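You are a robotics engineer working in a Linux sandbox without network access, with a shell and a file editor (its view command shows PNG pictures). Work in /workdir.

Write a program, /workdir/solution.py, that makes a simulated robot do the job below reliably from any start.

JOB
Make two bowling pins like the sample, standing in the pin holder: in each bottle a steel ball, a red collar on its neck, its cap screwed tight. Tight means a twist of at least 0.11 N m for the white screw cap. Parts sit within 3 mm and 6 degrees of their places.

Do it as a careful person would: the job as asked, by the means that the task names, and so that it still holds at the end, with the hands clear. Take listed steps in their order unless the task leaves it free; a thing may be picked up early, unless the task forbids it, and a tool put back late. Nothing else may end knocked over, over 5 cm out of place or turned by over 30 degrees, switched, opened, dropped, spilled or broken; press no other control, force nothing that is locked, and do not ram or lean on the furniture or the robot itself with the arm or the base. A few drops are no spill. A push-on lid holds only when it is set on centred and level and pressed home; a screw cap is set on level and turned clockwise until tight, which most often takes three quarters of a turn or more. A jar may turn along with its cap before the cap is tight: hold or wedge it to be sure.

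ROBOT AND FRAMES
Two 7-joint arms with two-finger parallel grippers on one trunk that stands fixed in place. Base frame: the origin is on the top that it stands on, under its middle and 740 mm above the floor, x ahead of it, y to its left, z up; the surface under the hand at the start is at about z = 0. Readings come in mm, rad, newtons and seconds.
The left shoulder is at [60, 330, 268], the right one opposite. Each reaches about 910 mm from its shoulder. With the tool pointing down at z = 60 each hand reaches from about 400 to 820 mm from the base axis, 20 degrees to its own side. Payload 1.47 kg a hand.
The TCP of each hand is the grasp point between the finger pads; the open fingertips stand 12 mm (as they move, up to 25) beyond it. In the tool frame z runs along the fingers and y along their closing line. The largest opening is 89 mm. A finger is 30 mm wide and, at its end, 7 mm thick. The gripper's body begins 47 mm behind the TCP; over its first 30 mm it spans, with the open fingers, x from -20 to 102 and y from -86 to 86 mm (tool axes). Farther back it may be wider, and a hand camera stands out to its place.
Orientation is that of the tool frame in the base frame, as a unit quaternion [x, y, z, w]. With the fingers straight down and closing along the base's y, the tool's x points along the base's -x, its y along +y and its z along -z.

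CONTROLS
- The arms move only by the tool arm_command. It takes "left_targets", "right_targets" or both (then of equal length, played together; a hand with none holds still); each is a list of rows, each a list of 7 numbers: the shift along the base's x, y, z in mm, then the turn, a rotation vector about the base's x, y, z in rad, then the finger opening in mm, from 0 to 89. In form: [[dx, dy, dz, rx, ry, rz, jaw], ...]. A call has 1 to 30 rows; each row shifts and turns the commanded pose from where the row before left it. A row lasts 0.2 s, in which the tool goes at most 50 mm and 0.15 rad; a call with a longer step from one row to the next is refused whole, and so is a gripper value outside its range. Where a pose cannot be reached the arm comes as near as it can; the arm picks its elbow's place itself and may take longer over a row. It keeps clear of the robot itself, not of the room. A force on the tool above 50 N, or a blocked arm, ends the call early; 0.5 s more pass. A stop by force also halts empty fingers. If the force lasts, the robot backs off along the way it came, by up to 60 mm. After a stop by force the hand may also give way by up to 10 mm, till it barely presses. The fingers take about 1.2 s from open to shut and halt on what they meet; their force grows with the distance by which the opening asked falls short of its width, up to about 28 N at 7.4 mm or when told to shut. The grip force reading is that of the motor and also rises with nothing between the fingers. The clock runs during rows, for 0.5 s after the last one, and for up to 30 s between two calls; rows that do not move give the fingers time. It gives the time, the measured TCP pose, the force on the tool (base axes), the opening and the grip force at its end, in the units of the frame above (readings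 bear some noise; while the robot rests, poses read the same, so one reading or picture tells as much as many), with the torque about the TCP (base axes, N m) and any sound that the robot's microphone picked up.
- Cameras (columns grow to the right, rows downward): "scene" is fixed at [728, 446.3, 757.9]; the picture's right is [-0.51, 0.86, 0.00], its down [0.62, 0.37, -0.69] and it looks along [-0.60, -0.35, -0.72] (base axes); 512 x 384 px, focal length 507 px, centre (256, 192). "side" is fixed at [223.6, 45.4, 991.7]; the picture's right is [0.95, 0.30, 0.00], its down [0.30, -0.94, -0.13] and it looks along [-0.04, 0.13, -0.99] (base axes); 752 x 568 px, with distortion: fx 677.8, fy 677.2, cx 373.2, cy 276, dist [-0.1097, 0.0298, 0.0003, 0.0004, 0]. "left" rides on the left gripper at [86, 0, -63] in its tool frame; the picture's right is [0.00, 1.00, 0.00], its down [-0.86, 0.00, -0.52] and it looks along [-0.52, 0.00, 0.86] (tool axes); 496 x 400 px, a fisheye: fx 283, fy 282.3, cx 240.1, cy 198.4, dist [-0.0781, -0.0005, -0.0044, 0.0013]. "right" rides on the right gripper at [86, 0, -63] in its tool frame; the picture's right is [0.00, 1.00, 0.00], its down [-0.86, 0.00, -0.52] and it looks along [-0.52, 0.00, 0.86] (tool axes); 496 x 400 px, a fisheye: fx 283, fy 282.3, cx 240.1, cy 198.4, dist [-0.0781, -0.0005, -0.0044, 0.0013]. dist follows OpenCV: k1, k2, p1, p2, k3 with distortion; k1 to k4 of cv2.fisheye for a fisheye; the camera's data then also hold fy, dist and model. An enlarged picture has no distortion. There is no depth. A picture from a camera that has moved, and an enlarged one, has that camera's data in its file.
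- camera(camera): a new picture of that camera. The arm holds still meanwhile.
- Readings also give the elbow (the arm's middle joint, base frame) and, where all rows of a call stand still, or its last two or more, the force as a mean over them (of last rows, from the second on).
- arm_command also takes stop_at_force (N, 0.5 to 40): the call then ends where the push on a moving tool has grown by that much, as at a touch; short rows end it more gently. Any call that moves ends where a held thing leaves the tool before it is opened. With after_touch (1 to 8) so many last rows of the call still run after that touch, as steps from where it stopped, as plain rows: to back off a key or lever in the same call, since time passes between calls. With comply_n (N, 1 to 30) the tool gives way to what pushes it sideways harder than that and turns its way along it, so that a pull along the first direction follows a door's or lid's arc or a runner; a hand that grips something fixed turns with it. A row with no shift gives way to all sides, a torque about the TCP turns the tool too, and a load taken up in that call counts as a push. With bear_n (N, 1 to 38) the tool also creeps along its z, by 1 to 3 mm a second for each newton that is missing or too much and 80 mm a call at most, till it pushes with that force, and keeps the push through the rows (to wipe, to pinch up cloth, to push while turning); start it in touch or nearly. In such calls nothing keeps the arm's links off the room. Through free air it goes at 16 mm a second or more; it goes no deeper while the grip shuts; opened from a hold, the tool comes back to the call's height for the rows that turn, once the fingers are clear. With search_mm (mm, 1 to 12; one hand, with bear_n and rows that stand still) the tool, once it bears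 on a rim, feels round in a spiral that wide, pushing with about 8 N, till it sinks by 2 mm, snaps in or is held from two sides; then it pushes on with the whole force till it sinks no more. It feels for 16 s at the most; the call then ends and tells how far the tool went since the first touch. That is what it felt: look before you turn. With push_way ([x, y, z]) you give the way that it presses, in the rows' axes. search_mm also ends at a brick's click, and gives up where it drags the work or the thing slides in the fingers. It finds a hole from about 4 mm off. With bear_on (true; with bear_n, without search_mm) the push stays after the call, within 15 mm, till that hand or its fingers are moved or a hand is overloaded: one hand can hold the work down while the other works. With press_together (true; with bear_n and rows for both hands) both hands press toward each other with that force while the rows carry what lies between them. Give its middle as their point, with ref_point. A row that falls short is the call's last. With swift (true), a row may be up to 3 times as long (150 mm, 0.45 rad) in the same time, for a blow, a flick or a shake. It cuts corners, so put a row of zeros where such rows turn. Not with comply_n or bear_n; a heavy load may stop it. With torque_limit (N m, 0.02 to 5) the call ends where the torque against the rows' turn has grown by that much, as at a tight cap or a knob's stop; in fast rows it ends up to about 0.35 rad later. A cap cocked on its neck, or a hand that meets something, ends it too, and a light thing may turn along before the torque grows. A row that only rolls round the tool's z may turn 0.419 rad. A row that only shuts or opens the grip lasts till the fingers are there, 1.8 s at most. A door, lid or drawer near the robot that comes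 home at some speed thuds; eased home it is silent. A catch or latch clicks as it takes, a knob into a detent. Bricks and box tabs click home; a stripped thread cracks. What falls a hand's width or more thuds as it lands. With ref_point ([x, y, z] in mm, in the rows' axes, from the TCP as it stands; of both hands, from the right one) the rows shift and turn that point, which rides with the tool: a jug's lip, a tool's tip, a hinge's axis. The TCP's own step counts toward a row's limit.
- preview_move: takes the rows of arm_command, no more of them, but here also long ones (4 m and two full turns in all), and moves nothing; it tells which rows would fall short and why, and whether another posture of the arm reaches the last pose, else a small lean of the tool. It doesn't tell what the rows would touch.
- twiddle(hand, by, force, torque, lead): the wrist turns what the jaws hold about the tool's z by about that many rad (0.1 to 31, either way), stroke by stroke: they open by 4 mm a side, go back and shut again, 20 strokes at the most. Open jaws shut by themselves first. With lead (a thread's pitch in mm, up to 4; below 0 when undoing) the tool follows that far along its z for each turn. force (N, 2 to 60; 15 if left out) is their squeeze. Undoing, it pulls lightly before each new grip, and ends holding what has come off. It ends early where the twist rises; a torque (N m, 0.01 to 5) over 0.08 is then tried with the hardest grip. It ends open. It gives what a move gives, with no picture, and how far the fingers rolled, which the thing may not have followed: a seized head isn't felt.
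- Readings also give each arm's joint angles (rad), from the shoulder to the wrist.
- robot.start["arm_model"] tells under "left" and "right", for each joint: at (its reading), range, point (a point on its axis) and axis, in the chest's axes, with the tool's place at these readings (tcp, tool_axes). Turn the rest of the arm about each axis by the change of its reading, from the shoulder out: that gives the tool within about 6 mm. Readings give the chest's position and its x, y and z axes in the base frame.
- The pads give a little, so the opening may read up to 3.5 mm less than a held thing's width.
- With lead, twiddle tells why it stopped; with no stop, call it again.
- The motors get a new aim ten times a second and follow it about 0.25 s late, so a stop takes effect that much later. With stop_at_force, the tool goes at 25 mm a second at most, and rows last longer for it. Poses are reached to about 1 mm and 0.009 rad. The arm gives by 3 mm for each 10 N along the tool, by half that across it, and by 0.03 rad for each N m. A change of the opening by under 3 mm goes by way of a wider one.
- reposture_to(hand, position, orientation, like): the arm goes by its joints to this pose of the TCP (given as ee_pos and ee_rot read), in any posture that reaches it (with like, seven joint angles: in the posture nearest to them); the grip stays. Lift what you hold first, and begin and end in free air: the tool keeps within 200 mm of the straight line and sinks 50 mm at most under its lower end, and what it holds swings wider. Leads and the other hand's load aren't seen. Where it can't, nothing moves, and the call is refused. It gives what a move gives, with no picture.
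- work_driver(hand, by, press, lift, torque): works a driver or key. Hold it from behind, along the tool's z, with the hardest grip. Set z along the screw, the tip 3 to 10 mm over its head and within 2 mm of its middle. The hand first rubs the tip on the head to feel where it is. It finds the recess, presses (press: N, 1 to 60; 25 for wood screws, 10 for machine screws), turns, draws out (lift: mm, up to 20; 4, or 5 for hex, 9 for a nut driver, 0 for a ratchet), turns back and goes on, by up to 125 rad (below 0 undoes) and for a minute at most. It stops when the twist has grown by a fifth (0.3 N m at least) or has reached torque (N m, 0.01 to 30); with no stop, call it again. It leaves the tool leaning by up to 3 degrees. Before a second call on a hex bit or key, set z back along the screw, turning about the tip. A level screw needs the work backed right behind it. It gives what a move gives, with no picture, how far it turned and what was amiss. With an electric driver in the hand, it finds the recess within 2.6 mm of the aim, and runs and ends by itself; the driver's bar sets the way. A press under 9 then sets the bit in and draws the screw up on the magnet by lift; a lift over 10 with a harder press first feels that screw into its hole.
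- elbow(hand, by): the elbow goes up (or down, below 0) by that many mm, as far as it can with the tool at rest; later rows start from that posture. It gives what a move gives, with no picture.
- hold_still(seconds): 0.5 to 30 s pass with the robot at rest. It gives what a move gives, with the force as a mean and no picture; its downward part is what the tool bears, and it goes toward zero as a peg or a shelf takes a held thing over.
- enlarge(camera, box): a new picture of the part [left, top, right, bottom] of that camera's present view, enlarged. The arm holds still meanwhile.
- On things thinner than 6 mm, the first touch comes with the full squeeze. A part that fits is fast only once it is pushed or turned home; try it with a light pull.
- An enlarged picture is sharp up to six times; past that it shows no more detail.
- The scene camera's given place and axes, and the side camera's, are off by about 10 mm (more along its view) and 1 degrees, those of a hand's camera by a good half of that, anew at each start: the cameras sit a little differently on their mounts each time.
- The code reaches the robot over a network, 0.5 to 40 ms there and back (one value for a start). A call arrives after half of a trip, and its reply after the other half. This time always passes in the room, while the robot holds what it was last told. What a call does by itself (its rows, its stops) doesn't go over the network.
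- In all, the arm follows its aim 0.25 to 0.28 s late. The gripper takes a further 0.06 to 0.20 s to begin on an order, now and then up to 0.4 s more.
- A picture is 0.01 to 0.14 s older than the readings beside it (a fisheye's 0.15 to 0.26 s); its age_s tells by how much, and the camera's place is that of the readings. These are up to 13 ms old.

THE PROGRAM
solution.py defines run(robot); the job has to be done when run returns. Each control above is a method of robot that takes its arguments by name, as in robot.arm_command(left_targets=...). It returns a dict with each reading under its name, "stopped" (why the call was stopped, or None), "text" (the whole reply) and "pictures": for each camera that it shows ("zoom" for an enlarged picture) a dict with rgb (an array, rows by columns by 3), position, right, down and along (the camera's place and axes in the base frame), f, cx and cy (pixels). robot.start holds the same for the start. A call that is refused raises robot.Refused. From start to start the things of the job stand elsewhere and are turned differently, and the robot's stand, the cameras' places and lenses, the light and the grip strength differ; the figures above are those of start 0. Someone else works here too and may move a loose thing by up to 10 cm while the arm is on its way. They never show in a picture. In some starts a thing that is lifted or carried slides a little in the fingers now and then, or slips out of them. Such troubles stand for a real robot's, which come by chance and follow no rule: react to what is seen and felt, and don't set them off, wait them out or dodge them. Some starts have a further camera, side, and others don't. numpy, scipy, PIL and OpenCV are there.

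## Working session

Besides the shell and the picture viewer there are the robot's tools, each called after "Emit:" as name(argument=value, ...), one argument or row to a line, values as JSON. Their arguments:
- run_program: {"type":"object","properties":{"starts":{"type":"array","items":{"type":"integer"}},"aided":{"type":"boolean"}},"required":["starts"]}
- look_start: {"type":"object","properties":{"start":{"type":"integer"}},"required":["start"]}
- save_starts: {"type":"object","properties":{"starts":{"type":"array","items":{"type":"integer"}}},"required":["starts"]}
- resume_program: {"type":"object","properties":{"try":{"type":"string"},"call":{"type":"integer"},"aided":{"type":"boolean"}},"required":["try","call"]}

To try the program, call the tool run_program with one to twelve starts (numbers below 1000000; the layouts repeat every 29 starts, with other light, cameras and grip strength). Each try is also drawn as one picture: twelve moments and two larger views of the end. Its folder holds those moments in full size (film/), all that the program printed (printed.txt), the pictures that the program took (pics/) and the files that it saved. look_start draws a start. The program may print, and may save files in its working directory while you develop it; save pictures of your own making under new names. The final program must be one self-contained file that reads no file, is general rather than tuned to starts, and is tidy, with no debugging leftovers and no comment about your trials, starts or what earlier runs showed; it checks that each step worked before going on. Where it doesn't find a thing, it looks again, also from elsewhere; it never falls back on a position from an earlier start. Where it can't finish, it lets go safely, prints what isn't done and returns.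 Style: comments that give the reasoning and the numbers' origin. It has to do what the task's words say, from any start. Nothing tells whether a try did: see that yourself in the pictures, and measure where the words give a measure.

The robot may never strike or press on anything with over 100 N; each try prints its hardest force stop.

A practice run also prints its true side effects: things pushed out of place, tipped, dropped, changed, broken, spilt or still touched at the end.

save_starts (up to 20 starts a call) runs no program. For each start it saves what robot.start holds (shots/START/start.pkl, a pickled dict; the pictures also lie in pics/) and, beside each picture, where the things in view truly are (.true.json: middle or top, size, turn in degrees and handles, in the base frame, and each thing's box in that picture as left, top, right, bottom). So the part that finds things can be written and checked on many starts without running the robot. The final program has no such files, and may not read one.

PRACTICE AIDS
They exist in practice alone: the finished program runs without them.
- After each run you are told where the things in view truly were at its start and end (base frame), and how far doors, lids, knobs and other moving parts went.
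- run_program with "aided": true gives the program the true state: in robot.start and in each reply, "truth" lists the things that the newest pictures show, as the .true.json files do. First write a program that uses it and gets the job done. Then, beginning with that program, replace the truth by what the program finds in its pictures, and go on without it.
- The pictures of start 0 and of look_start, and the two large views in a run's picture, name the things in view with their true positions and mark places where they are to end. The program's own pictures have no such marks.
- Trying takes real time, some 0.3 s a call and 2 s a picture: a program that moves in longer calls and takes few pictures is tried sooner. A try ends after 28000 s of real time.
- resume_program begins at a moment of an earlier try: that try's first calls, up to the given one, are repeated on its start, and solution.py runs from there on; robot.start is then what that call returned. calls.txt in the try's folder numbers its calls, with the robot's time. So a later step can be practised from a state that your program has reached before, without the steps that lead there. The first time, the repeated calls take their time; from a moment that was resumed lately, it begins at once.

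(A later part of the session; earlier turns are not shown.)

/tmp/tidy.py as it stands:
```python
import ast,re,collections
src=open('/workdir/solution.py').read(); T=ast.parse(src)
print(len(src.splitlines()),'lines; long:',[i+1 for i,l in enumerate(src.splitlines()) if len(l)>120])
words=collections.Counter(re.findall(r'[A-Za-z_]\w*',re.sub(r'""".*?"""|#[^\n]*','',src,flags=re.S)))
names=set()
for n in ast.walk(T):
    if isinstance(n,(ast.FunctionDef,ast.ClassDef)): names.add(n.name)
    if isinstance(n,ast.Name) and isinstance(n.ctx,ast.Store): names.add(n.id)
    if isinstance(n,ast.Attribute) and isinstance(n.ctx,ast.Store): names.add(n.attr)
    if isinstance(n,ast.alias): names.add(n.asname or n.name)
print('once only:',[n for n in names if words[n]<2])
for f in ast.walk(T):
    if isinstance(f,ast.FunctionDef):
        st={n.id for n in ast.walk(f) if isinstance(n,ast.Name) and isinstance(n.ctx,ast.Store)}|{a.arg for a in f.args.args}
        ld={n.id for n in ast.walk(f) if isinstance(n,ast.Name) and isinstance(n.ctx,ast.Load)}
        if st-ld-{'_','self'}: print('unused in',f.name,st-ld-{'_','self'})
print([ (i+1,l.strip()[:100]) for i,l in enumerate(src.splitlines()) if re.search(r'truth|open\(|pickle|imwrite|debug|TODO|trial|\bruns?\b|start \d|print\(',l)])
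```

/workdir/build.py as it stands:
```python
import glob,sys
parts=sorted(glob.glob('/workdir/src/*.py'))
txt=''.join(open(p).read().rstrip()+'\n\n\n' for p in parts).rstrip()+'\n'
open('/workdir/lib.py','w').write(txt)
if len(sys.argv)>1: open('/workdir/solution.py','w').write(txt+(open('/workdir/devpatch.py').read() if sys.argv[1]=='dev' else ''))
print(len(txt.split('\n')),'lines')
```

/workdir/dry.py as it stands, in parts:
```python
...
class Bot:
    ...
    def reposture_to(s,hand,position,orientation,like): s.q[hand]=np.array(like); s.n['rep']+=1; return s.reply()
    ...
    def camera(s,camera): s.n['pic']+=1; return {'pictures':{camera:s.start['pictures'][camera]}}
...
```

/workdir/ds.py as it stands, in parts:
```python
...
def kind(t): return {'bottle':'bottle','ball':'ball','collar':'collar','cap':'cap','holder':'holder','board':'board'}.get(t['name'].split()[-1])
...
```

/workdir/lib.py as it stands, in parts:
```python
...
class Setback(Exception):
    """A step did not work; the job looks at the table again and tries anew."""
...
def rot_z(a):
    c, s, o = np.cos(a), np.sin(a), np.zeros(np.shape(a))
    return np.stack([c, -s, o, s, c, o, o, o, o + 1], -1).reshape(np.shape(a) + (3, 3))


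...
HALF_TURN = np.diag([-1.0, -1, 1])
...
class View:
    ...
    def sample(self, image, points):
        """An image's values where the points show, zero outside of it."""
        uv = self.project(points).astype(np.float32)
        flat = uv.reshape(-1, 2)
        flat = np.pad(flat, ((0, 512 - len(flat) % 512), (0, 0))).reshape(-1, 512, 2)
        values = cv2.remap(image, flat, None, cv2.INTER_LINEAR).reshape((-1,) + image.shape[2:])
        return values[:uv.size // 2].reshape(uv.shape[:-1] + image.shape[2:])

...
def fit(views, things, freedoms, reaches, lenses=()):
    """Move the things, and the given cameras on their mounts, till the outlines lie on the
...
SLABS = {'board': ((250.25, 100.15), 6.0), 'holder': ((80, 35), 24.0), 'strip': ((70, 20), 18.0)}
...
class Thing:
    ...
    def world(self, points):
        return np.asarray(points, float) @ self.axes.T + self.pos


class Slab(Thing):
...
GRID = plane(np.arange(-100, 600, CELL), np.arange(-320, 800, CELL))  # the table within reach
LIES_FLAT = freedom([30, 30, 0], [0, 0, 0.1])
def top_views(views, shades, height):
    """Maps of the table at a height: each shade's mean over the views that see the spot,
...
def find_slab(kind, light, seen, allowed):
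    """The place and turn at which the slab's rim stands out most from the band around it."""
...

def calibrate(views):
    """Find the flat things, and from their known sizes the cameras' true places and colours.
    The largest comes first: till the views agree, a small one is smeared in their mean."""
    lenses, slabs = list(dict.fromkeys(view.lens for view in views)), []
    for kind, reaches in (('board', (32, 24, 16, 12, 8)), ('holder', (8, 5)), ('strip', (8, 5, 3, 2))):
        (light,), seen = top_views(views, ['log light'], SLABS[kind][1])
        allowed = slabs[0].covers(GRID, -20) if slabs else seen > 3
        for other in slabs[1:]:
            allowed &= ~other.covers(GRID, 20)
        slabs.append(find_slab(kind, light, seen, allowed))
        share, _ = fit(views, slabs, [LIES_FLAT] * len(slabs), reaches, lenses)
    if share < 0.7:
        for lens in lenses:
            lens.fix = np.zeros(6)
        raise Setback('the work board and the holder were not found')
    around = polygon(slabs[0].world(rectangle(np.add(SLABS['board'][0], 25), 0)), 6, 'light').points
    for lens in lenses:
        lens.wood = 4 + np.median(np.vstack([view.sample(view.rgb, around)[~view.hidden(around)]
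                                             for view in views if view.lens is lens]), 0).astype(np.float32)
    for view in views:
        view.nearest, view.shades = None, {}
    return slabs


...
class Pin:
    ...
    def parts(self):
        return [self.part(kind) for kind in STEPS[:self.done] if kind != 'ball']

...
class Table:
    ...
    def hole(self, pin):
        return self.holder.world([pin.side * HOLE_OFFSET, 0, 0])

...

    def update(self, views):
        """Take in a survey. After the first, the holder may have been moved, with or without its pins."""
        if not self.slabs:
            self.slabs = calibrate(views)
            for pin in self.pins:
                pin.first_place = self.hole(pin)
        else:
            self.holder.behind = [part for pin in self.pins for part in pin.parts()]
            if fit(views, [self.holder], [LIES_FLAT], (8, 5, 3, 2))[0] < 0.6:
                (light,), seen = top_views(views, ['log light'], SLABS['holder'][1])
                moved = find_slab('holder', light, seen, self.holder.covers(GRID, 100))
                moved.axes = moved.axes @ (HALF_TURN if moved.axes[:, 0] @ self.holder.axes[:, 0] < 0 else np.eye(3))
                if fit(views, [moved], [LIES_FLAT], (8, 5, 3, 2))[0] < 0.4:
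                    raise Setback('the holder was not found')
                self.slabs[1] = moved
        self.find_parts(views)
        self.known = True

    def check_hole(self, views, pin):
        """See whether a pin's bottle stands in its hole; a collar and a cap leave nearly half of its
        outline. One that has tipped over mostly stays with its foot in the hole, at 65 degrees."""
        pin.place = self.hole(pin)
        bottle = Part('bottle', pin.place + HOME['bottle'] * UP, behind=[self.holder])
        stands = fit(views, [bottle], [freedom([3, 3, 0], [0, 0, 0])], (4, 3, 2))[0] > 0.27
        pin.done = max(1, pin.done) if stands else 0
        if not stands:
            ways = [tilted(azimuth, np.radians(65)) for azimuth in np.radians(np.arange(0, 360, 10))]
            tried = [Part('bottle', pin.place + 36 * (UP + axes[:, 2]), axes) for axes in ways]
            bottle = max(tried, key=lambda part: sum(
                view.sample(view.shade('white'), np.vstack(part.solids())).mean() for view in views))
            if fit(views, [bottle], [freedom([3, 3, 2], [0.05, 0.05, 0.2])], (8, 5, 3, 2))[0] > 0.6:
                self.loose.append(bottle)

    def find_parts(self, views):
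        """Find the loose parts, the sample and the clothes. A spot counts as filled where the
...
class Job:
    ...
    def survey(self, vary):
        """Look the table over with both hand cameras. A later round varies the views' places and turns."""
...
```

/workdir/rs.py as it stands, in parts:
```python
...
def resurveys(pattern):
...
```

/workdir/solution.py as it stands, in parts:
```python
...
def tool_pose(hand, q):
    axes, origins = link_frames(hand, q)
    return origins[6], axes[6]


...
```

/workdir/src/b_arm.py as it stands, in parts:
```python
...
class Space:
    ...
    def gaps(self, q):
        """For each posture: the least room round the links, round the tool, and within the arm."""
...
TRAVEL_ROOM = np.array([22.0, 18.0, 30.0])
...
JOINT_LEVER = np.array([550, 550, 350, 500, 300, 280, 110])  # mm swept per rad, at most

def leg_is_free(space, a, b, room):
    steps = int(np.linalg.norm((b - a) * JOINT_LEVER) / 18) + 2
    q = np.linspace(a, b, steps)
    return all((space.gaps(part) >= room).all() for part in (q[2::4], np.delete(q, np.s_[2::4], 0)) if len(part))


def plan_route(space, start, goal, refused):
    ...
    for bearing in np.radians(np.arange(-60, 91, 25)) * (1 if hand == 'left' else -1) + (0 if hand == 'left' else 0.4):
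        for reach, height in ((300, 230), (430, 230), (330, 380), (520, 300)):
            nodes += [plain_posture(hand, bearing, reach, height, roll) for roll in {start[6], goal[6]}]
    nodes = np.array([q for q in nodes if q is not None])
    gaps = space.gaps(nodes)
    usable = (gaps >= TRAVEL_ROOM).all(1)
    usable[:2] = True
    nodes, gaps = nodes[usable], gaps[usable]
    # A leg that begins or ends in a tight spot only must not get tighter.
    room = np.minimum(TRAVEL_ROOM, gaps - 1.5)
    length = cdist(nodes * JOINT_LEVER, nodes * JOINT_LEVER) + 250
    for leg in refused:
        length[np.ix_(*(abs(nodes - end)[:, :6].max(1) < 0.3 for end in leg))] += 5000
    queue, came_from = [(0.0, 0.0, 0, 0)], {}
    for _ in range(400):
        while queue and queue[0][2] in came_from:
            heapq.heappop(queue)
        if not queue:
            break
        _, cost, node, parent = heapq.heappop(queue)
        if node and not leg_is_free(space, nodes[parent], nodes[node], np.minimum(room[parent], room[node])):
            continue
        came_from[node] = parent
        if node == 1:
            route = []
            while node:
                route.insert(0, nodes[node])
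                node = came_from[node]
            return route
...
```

```bash
cd /workdir && cp solution_085.py solution.py && cat >> solution.py <<'E'


def run(robot):
    a=np.array(robot.start['left_joint angles']); b=np.array([1.932, -1.559, -1.81, 2.005, -0.445, 1.998, -1.925]); t=robot.start['t']
    for k,q in enumerate([b,a]*5):
        w=0.9+0.013*k; time.sleep(w)
        pos,axes=tool_pose('left',q)
        r=robot.reposture_to(hand='left',position=pos.tolist(),like=q.tolist(),orientation=Rotation.from_matrix(axes).as_quat().tolist())
        dt=r['t']-t-w; t=r['t']
        c=robot.camera(camera='scene')
        print('%.1f'%dt,r['left_ee_pos'],r['stopped'],[x['centre'] for x in c['truth'] if 'pin ' in x['name']])
E
```

```text
(no output)
```

Emit:
resume_program(
  try="085_start145013",
  call=274,
  aided=true,
)

```text
start 145013: the program ran to its end; ended at 469 s after 20 calls; force stops 0; side effects: none; picture: runs/093_start145013/film.png
truly, at the start (base frame, mm): empty white bottle middle [125.0, 244.0, 56.0], turned -2.0 degrees; steel ball middle [180.0, 396.0, 14.0], turned -6.0 degrees; red collar middle [325.0, 261.0, 11.0], turned -86.0 degrees; empty white bottle middle [405.0, 236.0, 56.0], turned -67.0 degrees; steel ball middle [265.0, 391.0, 14.0], turned 143.0 degrees; red collar middle [300.0, 492.0, 5.0], turned 9.0 degrees; white screw cap middle [307.0, -15.0, 16.0], turned 66.0 degrees; white screw cap middle [108.0, 56.0, 10.0], turned -124.0 degrees; folded t-shirt middle [39.0, 600.0, 31.0], turned 91.0 degrees; folded t-shirt middle [40.0, 608.0, 10.0], turned 89.0 degrees; pin work board middle [260.0, 210.0, 73.0], turned 90.0 degrees; red t-shirt middle [298.0, 630.0, 22.0]; green long-sleeved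 shirt middle [269.0, -201.0, 26.0]; pin holder middle [220.0, 210.0, 15.0], turned 90.0 degrees
truly, at the end (base frame, mm): empty white bottle middle [220.0, 255.0, 68.0], turned 71.0 degrees; red collar middle [222.0, 168.0, 101.0], turned -74.0 degrees; empty white bottle middle [221.0, 168.0, 68.0], turned -85.0 degrees; red collar middle [221.0, 255.0, 101.0], turned 21.0 degrees; white screw cap middle [221.0, 168.0, 118.0], turned -78.0 degrees; white screw cap middle [220.0, 255.0, 122.0], turned -135.0 degrees; pin work board middle [260.0, 210.0, 73.0], turned 90.0 degrees; pin holder middle [220.0, 211.0, 15.0], turned 91.0 degrees; green long-sleeved shirt middle [269.0, -201.0, 26.0]
4.0 [288.3, 270.8, 97.2] None [[220.0, 211.0, 15.0], [260.0, 210.0, 73.0]]
4.6 [292.8, 168.1, 98.3] None [[260.0, 210.0, 73.0], [220.0, 211.0, 15.0]]
4.2 [288.6, 271.1, 97.5] None [[220.0, 211.0, 15.0], [260.0, 210.0, 73.0]]
3.9 [292.6, 168.0, 98.5] None [[260.0, 210.0, 73.0], [220.0, 211.0, 15.0]]
4.5 [288.4, 270.7, 97.0] None [[220.0, 211.0, 15.0], [260.0, 210.0, 73.0]]
4.2 [292.5, 168.2, 97.9] None [[260.0, 210.0, 73.0], [220.0, 211.0, 15.0]]
4.2 [288.6, 270.8, 97.3] None [[220.0, 211.0, 15.0], [260.0, 210.0, 73.0]]
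4.3 [292.2, 167.9, 97.9] None [[260.0, 210.0, 73.0], [220.0, 211.0, 15.0]]
4.5 [288.4, 270.8, 97.3] None [[220.0, 211.0, 15.0], [260.0, 210.0, 73.0]]
4.1 [292.0, 168.6, 98.1] None [[260.0, 210.0, 73.0], [220.0, 211.0, 15.0]]
```

```bash
cd /workdir && cp solution_085.py solution.py
```

```text
(no output)
```

```bash
cd /workdir && cp -r src src_085 && sed -n 30,75p src/d_find.py && cat rs.py && cat dryall.sh && sed -n '/^def fit/,$p' src/c_camera.py
```

```text
class Thing:
    """A thing's kind and pose. Slabs have their origin on the table, parts in their middle.
    `behind` lists parts that may hide it in a picture."""

    def __init__(self, kind, pos, axes=np.eye(3), behind=()):
        self.kind, self.pos, self.axes, self.behind = kind, np.array(pos, float), axes, behind

    def world(self, points):
        return np.asarray(points, float) @ self.axes.T + self.pos


class Slab(Thing):
    def outlines(self, view):
        half, top = SLABS[self.kind]
        if self.kind == 'board':
            return [silhouette(view, self.solids()[0], 8, 'light', -1)]
        holes = (-HOLE_OFFSET, HOLE_OFFSET) if self.kind == 'holder' else ()
        return [polygon(self.world(rectangle(half, top)), 4, 'light')] + [
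            polygon(self.world(circle(HOLE_RADIUS, top, (x, 0))), 3, 'light', -1) for x in holes]

    def solids(self):
        half, top = SLABS[self.kind]
        return [self.world(np.vstack([rectangle(half, 0), rectangle(half, top)]))]

    def covers(self, points, margin=0.0):
        return (abs(((points - self.pos) @ self.axes)[..., :2]) < np.add(SLABS[self.kind][0], margin)).all(-1)

    def blocks(self):
        half, top = SLABS[self.kind]
        return [block(self.pos, top, half=half, yaw=np.arctan2(self.axes[1, 0], self.axes[0, 0]))]


class Part(Thing):
    @property
    def axis(self):
        return self.axes[:, 2]

    @property
    def tilt(self):
        return float(np.arccos(np.clip(self.axis[2], -1, 1)))

    def solids(self):
        return [self.world(solid) for solid in SOLIDS[self.kind]]

    def holds(self, point, margin=6.0):
        local = (point - self.pos) @ self.axes
from ds import *
def resurveys(pattern):
    for f in sorted(glob.glob(pattern)):
        run=f.split('/')[1]; log=open(f).read()
        if 'survey 1' not in log: continue
        used={int(n) for n in re.findall(r' v(\d+) ',log)}; N=len(glob.glob(f'runs/{run}/views/*'))
        groups=[list(g) for k,g in itertools.groupby(range(1,N+1),lambda n:n in used) if not k]
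        groups=[g[i:i+10] for g in groups for i in range(0,len(g),10)]
        groups=[g for g in groups if len(g)>=8]
        lens={h:Lens() for h in HANDS}
        def load(g):
            D=[pickle.load(open(f'runs/{run}/views/{k:03d}.pkl','rb')) for k in g]; T={}
            for d in D:
                for t in d.get('truth') or []:
                    if 'centre' in t: T[t['name'],tuple(np.round(np.array(t['centre'])/4))]=t
            return [View(d['pic'],lens[d['hand']],d['robot'],d['tool'][1]) for d in D],list(T.values())
        tb=Table()
        try: tb.update(load(groups[0])[0])
        except Setback: continue
        for g in groups[1:3]:
            views,T=load(g); yield run,views,tb,T
(OMP_NUM_THREADS=1 python3 dry.py ${1:-$(seq 0 2 28)} > /tmp/d0.txt 2>&1 &  OMP_NUM_THREADS=1 python3 dry.py ${2:-$(seq 1 2 28)} > /tmp/d1.txt 2>&1; wait); cat /tmp/d0.txt /tmp/d1.txt | tr '\n' ' ' | sed "s/Both pins are made./ok/g; s/'//g; s/  */ /g; s/{rep: //g; s/, arm: /+/g; s/, pic: [0-9]*}//g" | cut -c1-2000
def fit(views, things, freedoms, reaches, lenses=()):
    """Move the things, and the given cameras on their mounts, till the outlines lie on the
    pictures' edges. Gives the share of the outlines that does, and how many points were seen."""
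    lenses = list(lenses)
    play = freedom([10] * 3, [0.02] * 3)
    total = np.zeros(6 * (len(things) + len(lenses)))
    for reach in reaches:
        rows, misses, usable, scales = [], [], [], []
        for view in views:
            for k, thing in enumerate(things):
                for outline in thing.outlines(view):
                    for solid in (solid for cover in thing.behind for solid in cover.solids()):
                        outline = outline.only((overlap(view, outline.points, solid) < -1.5)
                                               | (outline.points[:, 2] > solid[:, 2].max() + 1))
                    points, growth, miss, found = trace(view, outline, reach)
                    row = np.zeros((len(points), len(total) // 6, 6))
                    row[:, k] = np.c_[growth, np.cross(points - thing.pos, growth)] @ freedoms[k]
                    if view.lens in lenses:
                        row[:, len(things) + lenses.index(view.lens)] = -np.c_[
                            growth @ view.mount, np.cross(points - view.pos, growth) @ view.mount] @ play
                    rows.append(row.reshape(len(points), len(total)))
                    misses.append(miss)
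                    usable.append(found)
                    scales.append(np.maximum(0.3, 0.2 * reach * np.linalg.norm(growth, axis=1)))
        if not sum(map(len, misses)):
            return 0.0, 0
        rows, misses, usable, scales = map(np.concatenate, (rows, misses, usable, scales))
        step = np.zeros(len(total))
        for widen in (4, 2, 1, 1, 1):  # reweighting, so that wrong edges lose their say
            weights = usable / (1 + ((misses + rows @ step) / (widen * scales)) ** 2)
            weighted = rows.T * weights
            step = np.linalg.solve(weighted @ rows + np.eye(len(total)), -weighted @ misses - total)
        total += step
        for thing, free, change in zip(things, freedoms, step.reshape(-1, 6)):
            change = free @ change
            thing.pos, thing.axes = thing.pos + change[:3], Rotation.from_rotvec(change[3:]).as_matrix() @ thing.axes
        for lens, change in zip(lenses, step.reshape(-1, 6)[len(things):]):
            lens.fix = lens.fix + play @ change
            for view in views:
                view.correct()
    return float(np.mean(usable & (abs(misses + rows @ step) < np.maximum(1, 2 * scales)))), len(misses)


def best_fit(view, guesses, free):
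    """Fit each guess of a thing's pose to an enlarged picture, till one is clearly right. A fit
    far from the first guess, or with less of its outline in sight, counts for less. Gives the
    best, or None where all are poor."""
    best, expected, most = (0.42, None), guesses[0].pos, 30
    for thing in guesses:
        share, count = fit([view], [thing], [free], (4, 2.5, 1.5, 0.8, 0.5))
        most = max(most, count) if thing is guesses[0] else most
        merit = share * (count > 30) * min(1, count / most) - 0.02 * min(10, np.linalg.norm(thing.pos - expected))
        best = max(best, (merit, thing), key=lambda pair: pair[0])
        if best[0] > 0.74:
            break
    return best[1]
```

```bash
cd /workdir && cmp solution.py solution_085.py && diff -rq src src_085; cat > /tmp/e.py <<'E'
import sys; sys.path.insert(0,'/workdir'); from ed import *
s=open('/workdir/src/d_find.py').read()
a=s.index('    def update(self, views):'); b=s.index('    def check_hole(')
new='''    def update(self, views):
        """Take in a survey. After the first, the holder may have been moved, with or without its pins,
        and so may the board, which carries the strip and the sample."""
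        if not self.slabs:
            self.slabs = calibrate(views)
            for pin in self.pins:
                pin.first_place = self.hole(pin)
        else:
            old, holder, strip = self.slabs
            holder.behind = [part for pin in self.pins for part in pin.parts()]
            board, holder = find_again(views, old), find_again(views, holder)
            for thing in (strip, self.sample):
                thing.pos = board.world((thing.pos - old.pos) @ old.axes)
                thing.axes = board.axes @ old.axes.T @ thing.axes
            self.slabs = [board, holder, strip]
        self.find_parts(views)
        self.known = True

'''
s=s[:a]+new+s[b:]
s=s.replace('''def calibrate(views):''','''def find_again(views, slab):
    """A flat thing as it lies now: where it lay, unless it fits clearly better somewhere within 150 mm."""
    (light,), seen = top_views(views, ['log light'], SLABS[slab.kind][1])
    best = find_slab(slab.kind, light, seen, np.linalg.norm(GRID - slab.pos, axis=-1) < 150)
    best.axes = best.axes @ (HALF_TURN if best.axes[:, 0] @ slab.axes[:, 0] < 0 else np.eye(3))
    stayed, moved = (Slab(slab.kind, guess.pos, guess.axes, slab.behind) for guess in (slab, best))
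    shares = [fit(views, [guess], [LIES_FLAT], (8, 5, 3, 2))[0] for guess in (stayed, moved)]
    if max(shares) < 0.4:
        raise Setback(f'the {slab.kind} was not found')
    return moved if shares[1] > shares[0] + 0.08 else stayed


def calibrate(views):''',1)
open('/workdir/src/d_find.py','w').write(s)
E
python3 /tmp/e.py && python3 build.py && cat > t100.py <<'E'
from rs import *
import lib,copy,time
np.set_printoptions(precision=1,suppress=True,linewidth=200)
rng=np.random.default_rng(1); _f=lib.fit; S=[]
def f(v,t,*a):
    r=_f(v,t,*a); S.append(round(r[0],2)); return r
for run,views,tb,T in resurveys(sys.argv[1]):
    lib.fit=f; out=[]
    for slab in tb.slabs[:2]:
        S.clear(); a=lib.find_again(views,slab); o='%s %s d%.1f'%(slab.kind[0],S[:],np.linalg.norm(a.pos-slab.pos))
        for sh in ([0,50,0],rng.uniform(-70,70,3)*[1,1,0]):
            S.clear()
            try: b=lib.find_again(views,Slab(slab.kind,slab.pos+sh,rot_z(rng.uniform(-.15,.15)*(sh[0]!=0))@slab.axes)); o+=' | %s e%.1f'%(S[:],np.linalg.norm(b.pos-a.pos)+100*abs(b.axes-a.axes).max())
            except Setback: o+=' | LOST'
        out.append(o)
    lib.fit=_f; print(run[:3],run[9:],*out,flush=True)
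E
(OMP_NUM_THREADS=1 timeout 240 python3 t100.py 'runs/08[23]*/log.txt' > /tmp/a.txt 2>&1 & OMP_NUM_THREADS=1 timeout 240 python3 t100.py 'runs/0[78][4-7]*/log.txt' > /tmp/b.txt 2>&1; wait); cat /tmp/a.txt /tmp/b.txt | tr -d '[],' | sed 's/0\././g' | cut -c1-170 | head -40
```

```text
1966 lines
082 116004 b .82 .82 d.5 | .59 .82 e.0 | .58 .82 e.0 h .53 .53 d.8 | .31 .53 e.0 | .12 .53 e.0
082 116007 b .8 .8 d.2 | .5 .8 e.0 | .29 .8 e.0 h .43 .43 d.3 | .25 .43 e.0 | .23 .43 e.0
083 116023 b .9 .9 d.4 | .6 .9 e.0 | .11 .9 e.0 h .52 .52 d.9 | .29 .52 e.1 | .13 .52 e.1
083 116027 b .83 .83 d.3 | .59 .83 e.0 | .55 .83 e.0 h .53 .53 d.6 | .3 .53 e.0 | .04 .53 e.0
083 116027 b .86 .86 d.1 | .61 .86 e.0 | .15 .86 e.0 h .51 .51 d.5 | .3 .51 e.0 | .51 .51 e.0
083 145004 b .85 .85 d.1 | .59 .85 e.0 | .17 .85 e.0 h .53 .52 d.4 | .3 .52 e.0 | .11 .52 e.0
083 145028 b .87 .87 d.3 | .63 .87 e.0 | .09 .87 e.0 h .59 .59 d.5 | .32 .59 e.0 | .13 .59 e.0
074 755634 b .79 .79 d.1 | .51 .79 e.0 | .51 .79 e.0 h .71 .71 d.2 | .32 .71 e.0 | .11 .71 e.0
075 29008 b .89 .89 d.1 | .62 .89 e.0 | .21 .89 e.0 h .6 .6 d.1 | .32 .6 e.0 | .34 .6 e.0
075 29021 b .79 .8 d.3 | .53 .8 e.0 | .12 .8 e.0 h .13 .94 d28.1 | .08 .94 e.0 | .07 .94 e.0
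075 29021 b .79 .79 d.1 | .56 .79 e.0 | .55 .79 e.0 h .12 .74 d28.0 | .1 .74 e.0 | .03 .74 e.0
075 29028 b .93 .93 d.2 | .64 .93 e.0 | .16 .93 e.0 h .83 .83 d.2 | .34 .83 e.0 | .83 .83 e.1
075 29028 b .9 .9 d.1 | .6 .9 e.0 | .15 .9 e.0 h .81 .81 d.2 | .35 .81 e.0 | .15 .81 e.0
076 58000 b .84 .84 d.4 | .57 .84 e.0 | .08 .84 e.0 h .51 .51 d.6 | .29 .51 e.0 | .1 .51 e.0
076 58021 b .86 .86 d.1 | .59 .86 e.0 | .24 .86 e.0 h .55 .55 d.6 | .29 .55 e.0 | .09 .55 e.0
076 58021 b .91 .91 d.6 | .63 .91 e.0 | .13 .91 e.0 h .53 .53 d.8 | .28 .53 e.0 | .12 .53 e.0
077 87010 b .82 .82 d.2 | .57 .82 e.0 | .11 .82 e.0 h .61 .61 d.1 | .3 .61 e.0 | .1 .61 e.0
077 87021 b .83 .83 d.2 | .56 .83 e.0 | .2 .83 e.0 h .53 .53 d.2 | .33 .53 e.1 | .21 .53 e.1
077 87021 b .84 .84 d.1 | .57 .84 e.0 | .04 .84 e.0 h .56 .55 d.1 | .3 .55 e.0 | .14 .55 e.0
084 145002 b .83 .83 d.1 | .58 .83 e.0 | .23 .83 e.0 h .59 .59 d.3 | .32 .59 e.0 | .12 .59 e.0
084 145011 b .89 .89 d.2 | .63 .89 e.0 | .14 .89 e.0 h .5 .5 d.6 | .3 .5 e.1 | .12 .5 e.1
084 145014 b .81 .81 d.1 | .57 .81 e.0 | .22 .81 e.0 h .55 .55 d.8 | .33 .55 e.0 | .08 .55 e.0
084 145014 b .82 .82 d.1 | .58 .82 e.0 | .32 .82 e.0 h .78 .78 d.2 | .35 .78 e.0 | .04 .78 e.0
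```

```bash
cd /workdir && cat > /tmp/e.py <<'E'
import sys; sys.path.insert(0,'/workdir'); from ed import *
sub('d_find.py',"""    if max(shares) < 0.4:
        raise Setback(f'the {slab.kind} was not found')""","""    if max(shares) < 0.36:  # with bottles in its holes, only about half of the holder's outline shows
        raise Setback(f'the {slab.kind} was not found')""")
sub('b_arm.py',"""def leg_is_free(space, a, b, room):
    steps = int(np.linalg.norm((b - a) * JOINT_LEVER) / 18) + 2
    q = np.linspace(a, b, steps)
""","""def leg_is_free(space, a, b, room_at_ends):
    \"\"\"The tool strays more on a wide swing, and so gets more room. A leg that begins or ends
    in a tight spot only must not get tighter.\"\"\"
    sweep = np.linalg.norm((b - a) * JOINT_LEVER)
    room = np.minimum(TRAVEL_ROOM + [0, sweep / 150, 0], room_at_ends - 1.5)
    q = np.linspace(a, b, int(sweep / 18) + 2)
""")
sub('b_arm.py',"""    # A leg that begins or ends in a tight spot only must not get tighter.
    room = np.minimum(TRAVEL_ROOM, gaps - 1.5)
""","")
sub('b_arm.py',"np.minimum(room[parent], room[node])","np.minimum(gaps[parent], gaps[node])")
E
cat /tmp/d0.txt /tmp/d1.txt | tr '\n' ' ' | sed "s/Both pins are made./ok/g; s/'//g; s/  */ /g; s/{rep: //g; s/, arm: /+/g; s/, pic: [0-9]*}//g" | cut -c1-1100; echo; python3 /tmp/e.py && grep -n "leg_is_free" src/*.py && python3 build.py && bash dryall.sh
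```

```text
0: ok 47+195 8s 2: ok 47+195 7s 4: ok 52+195 9s 6: ok 49+191 8s 8: ok 51+195 7s 10: ok 48+195 8s 12: ok 50+200 8s 14: ok 46+195 8s 16: ok 49+195 7s 18: ok 51+195 7s 20: ok 48+191 8s 22: ok 50+195 8s 24: ok 49+191 9s 26: ok 54+195 8s 28: ok 53+200 8s 1: ok 48+195 9s 3: ok 47+191 9s 5: ok 47+195 8s 7: ok 48+195 7s 9: ok 47+191 7s 11: ok 61+191 8s 13: ok 51+191 7s 15: ok 46+191 7s 17: ok 46+191 7s 19: ok 50+191 7s 21: ok 51+195 7s 23: ok 45+195 7s 25: ok 49+191 8s 27: ok 51+195 8s 

src/b_arm.py:224:def leg_is_free(space, a, b, room_at_ends):
src/b_arm.py:261:        if node and not leg_is_free(space, nodes[parent], nodes[node], np.minimum(gaps[parent], gaps[node])):
1967 lines
0: ok 47+195 7s 2: ok 48+195 7s 4: ok 52+195 8s 6: ok 50+191 8s 8: ok 51+195 7s 10: ok 48+195 8s 12: ok 54+200 8s 14: ok 50+195 8s 16: ok 50+195 7s 18: ok 51+195 7s 20: ok 49+191 8s 22: ok 53+195 8s 24: ok 52+191 9s 26: ok 54+195 8s 28: ok 57+200 8s 1: ok 48+195 7s 3: ok 50+191 8s 5: ok 50+195 7s 7: ok 48+195 7s 9: ok 50+191 8s 11: ok 62+191 7s 13: ok 56+191 8s 15: ok 48+191 8s 17: ok 48+191 7s 19: ok 53+191 7s 21: ok 53+195 8s 23: ok 45+195 8s 25: ok 53+191 9s 27: ok 53+195 8s 
```

```bash
cd /workdir && python3 build.py x && python3 /tmp/tidy.py | cut -c1-200 && cp solution.py solution_094.py
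```

```text
1967 lines
1966 lines; long: []
once only: ['run']
[(1467, 'runs, count = ndimage.label((space.gaps(turning) >= ROW_ROOM + [0, 6, 5]).all(1))'), (1468, 'stroke = np.flatnonzero(runs == 1 + np.argmax(np.bincount(runs)[1:])) if count else []'), (1955, "
```

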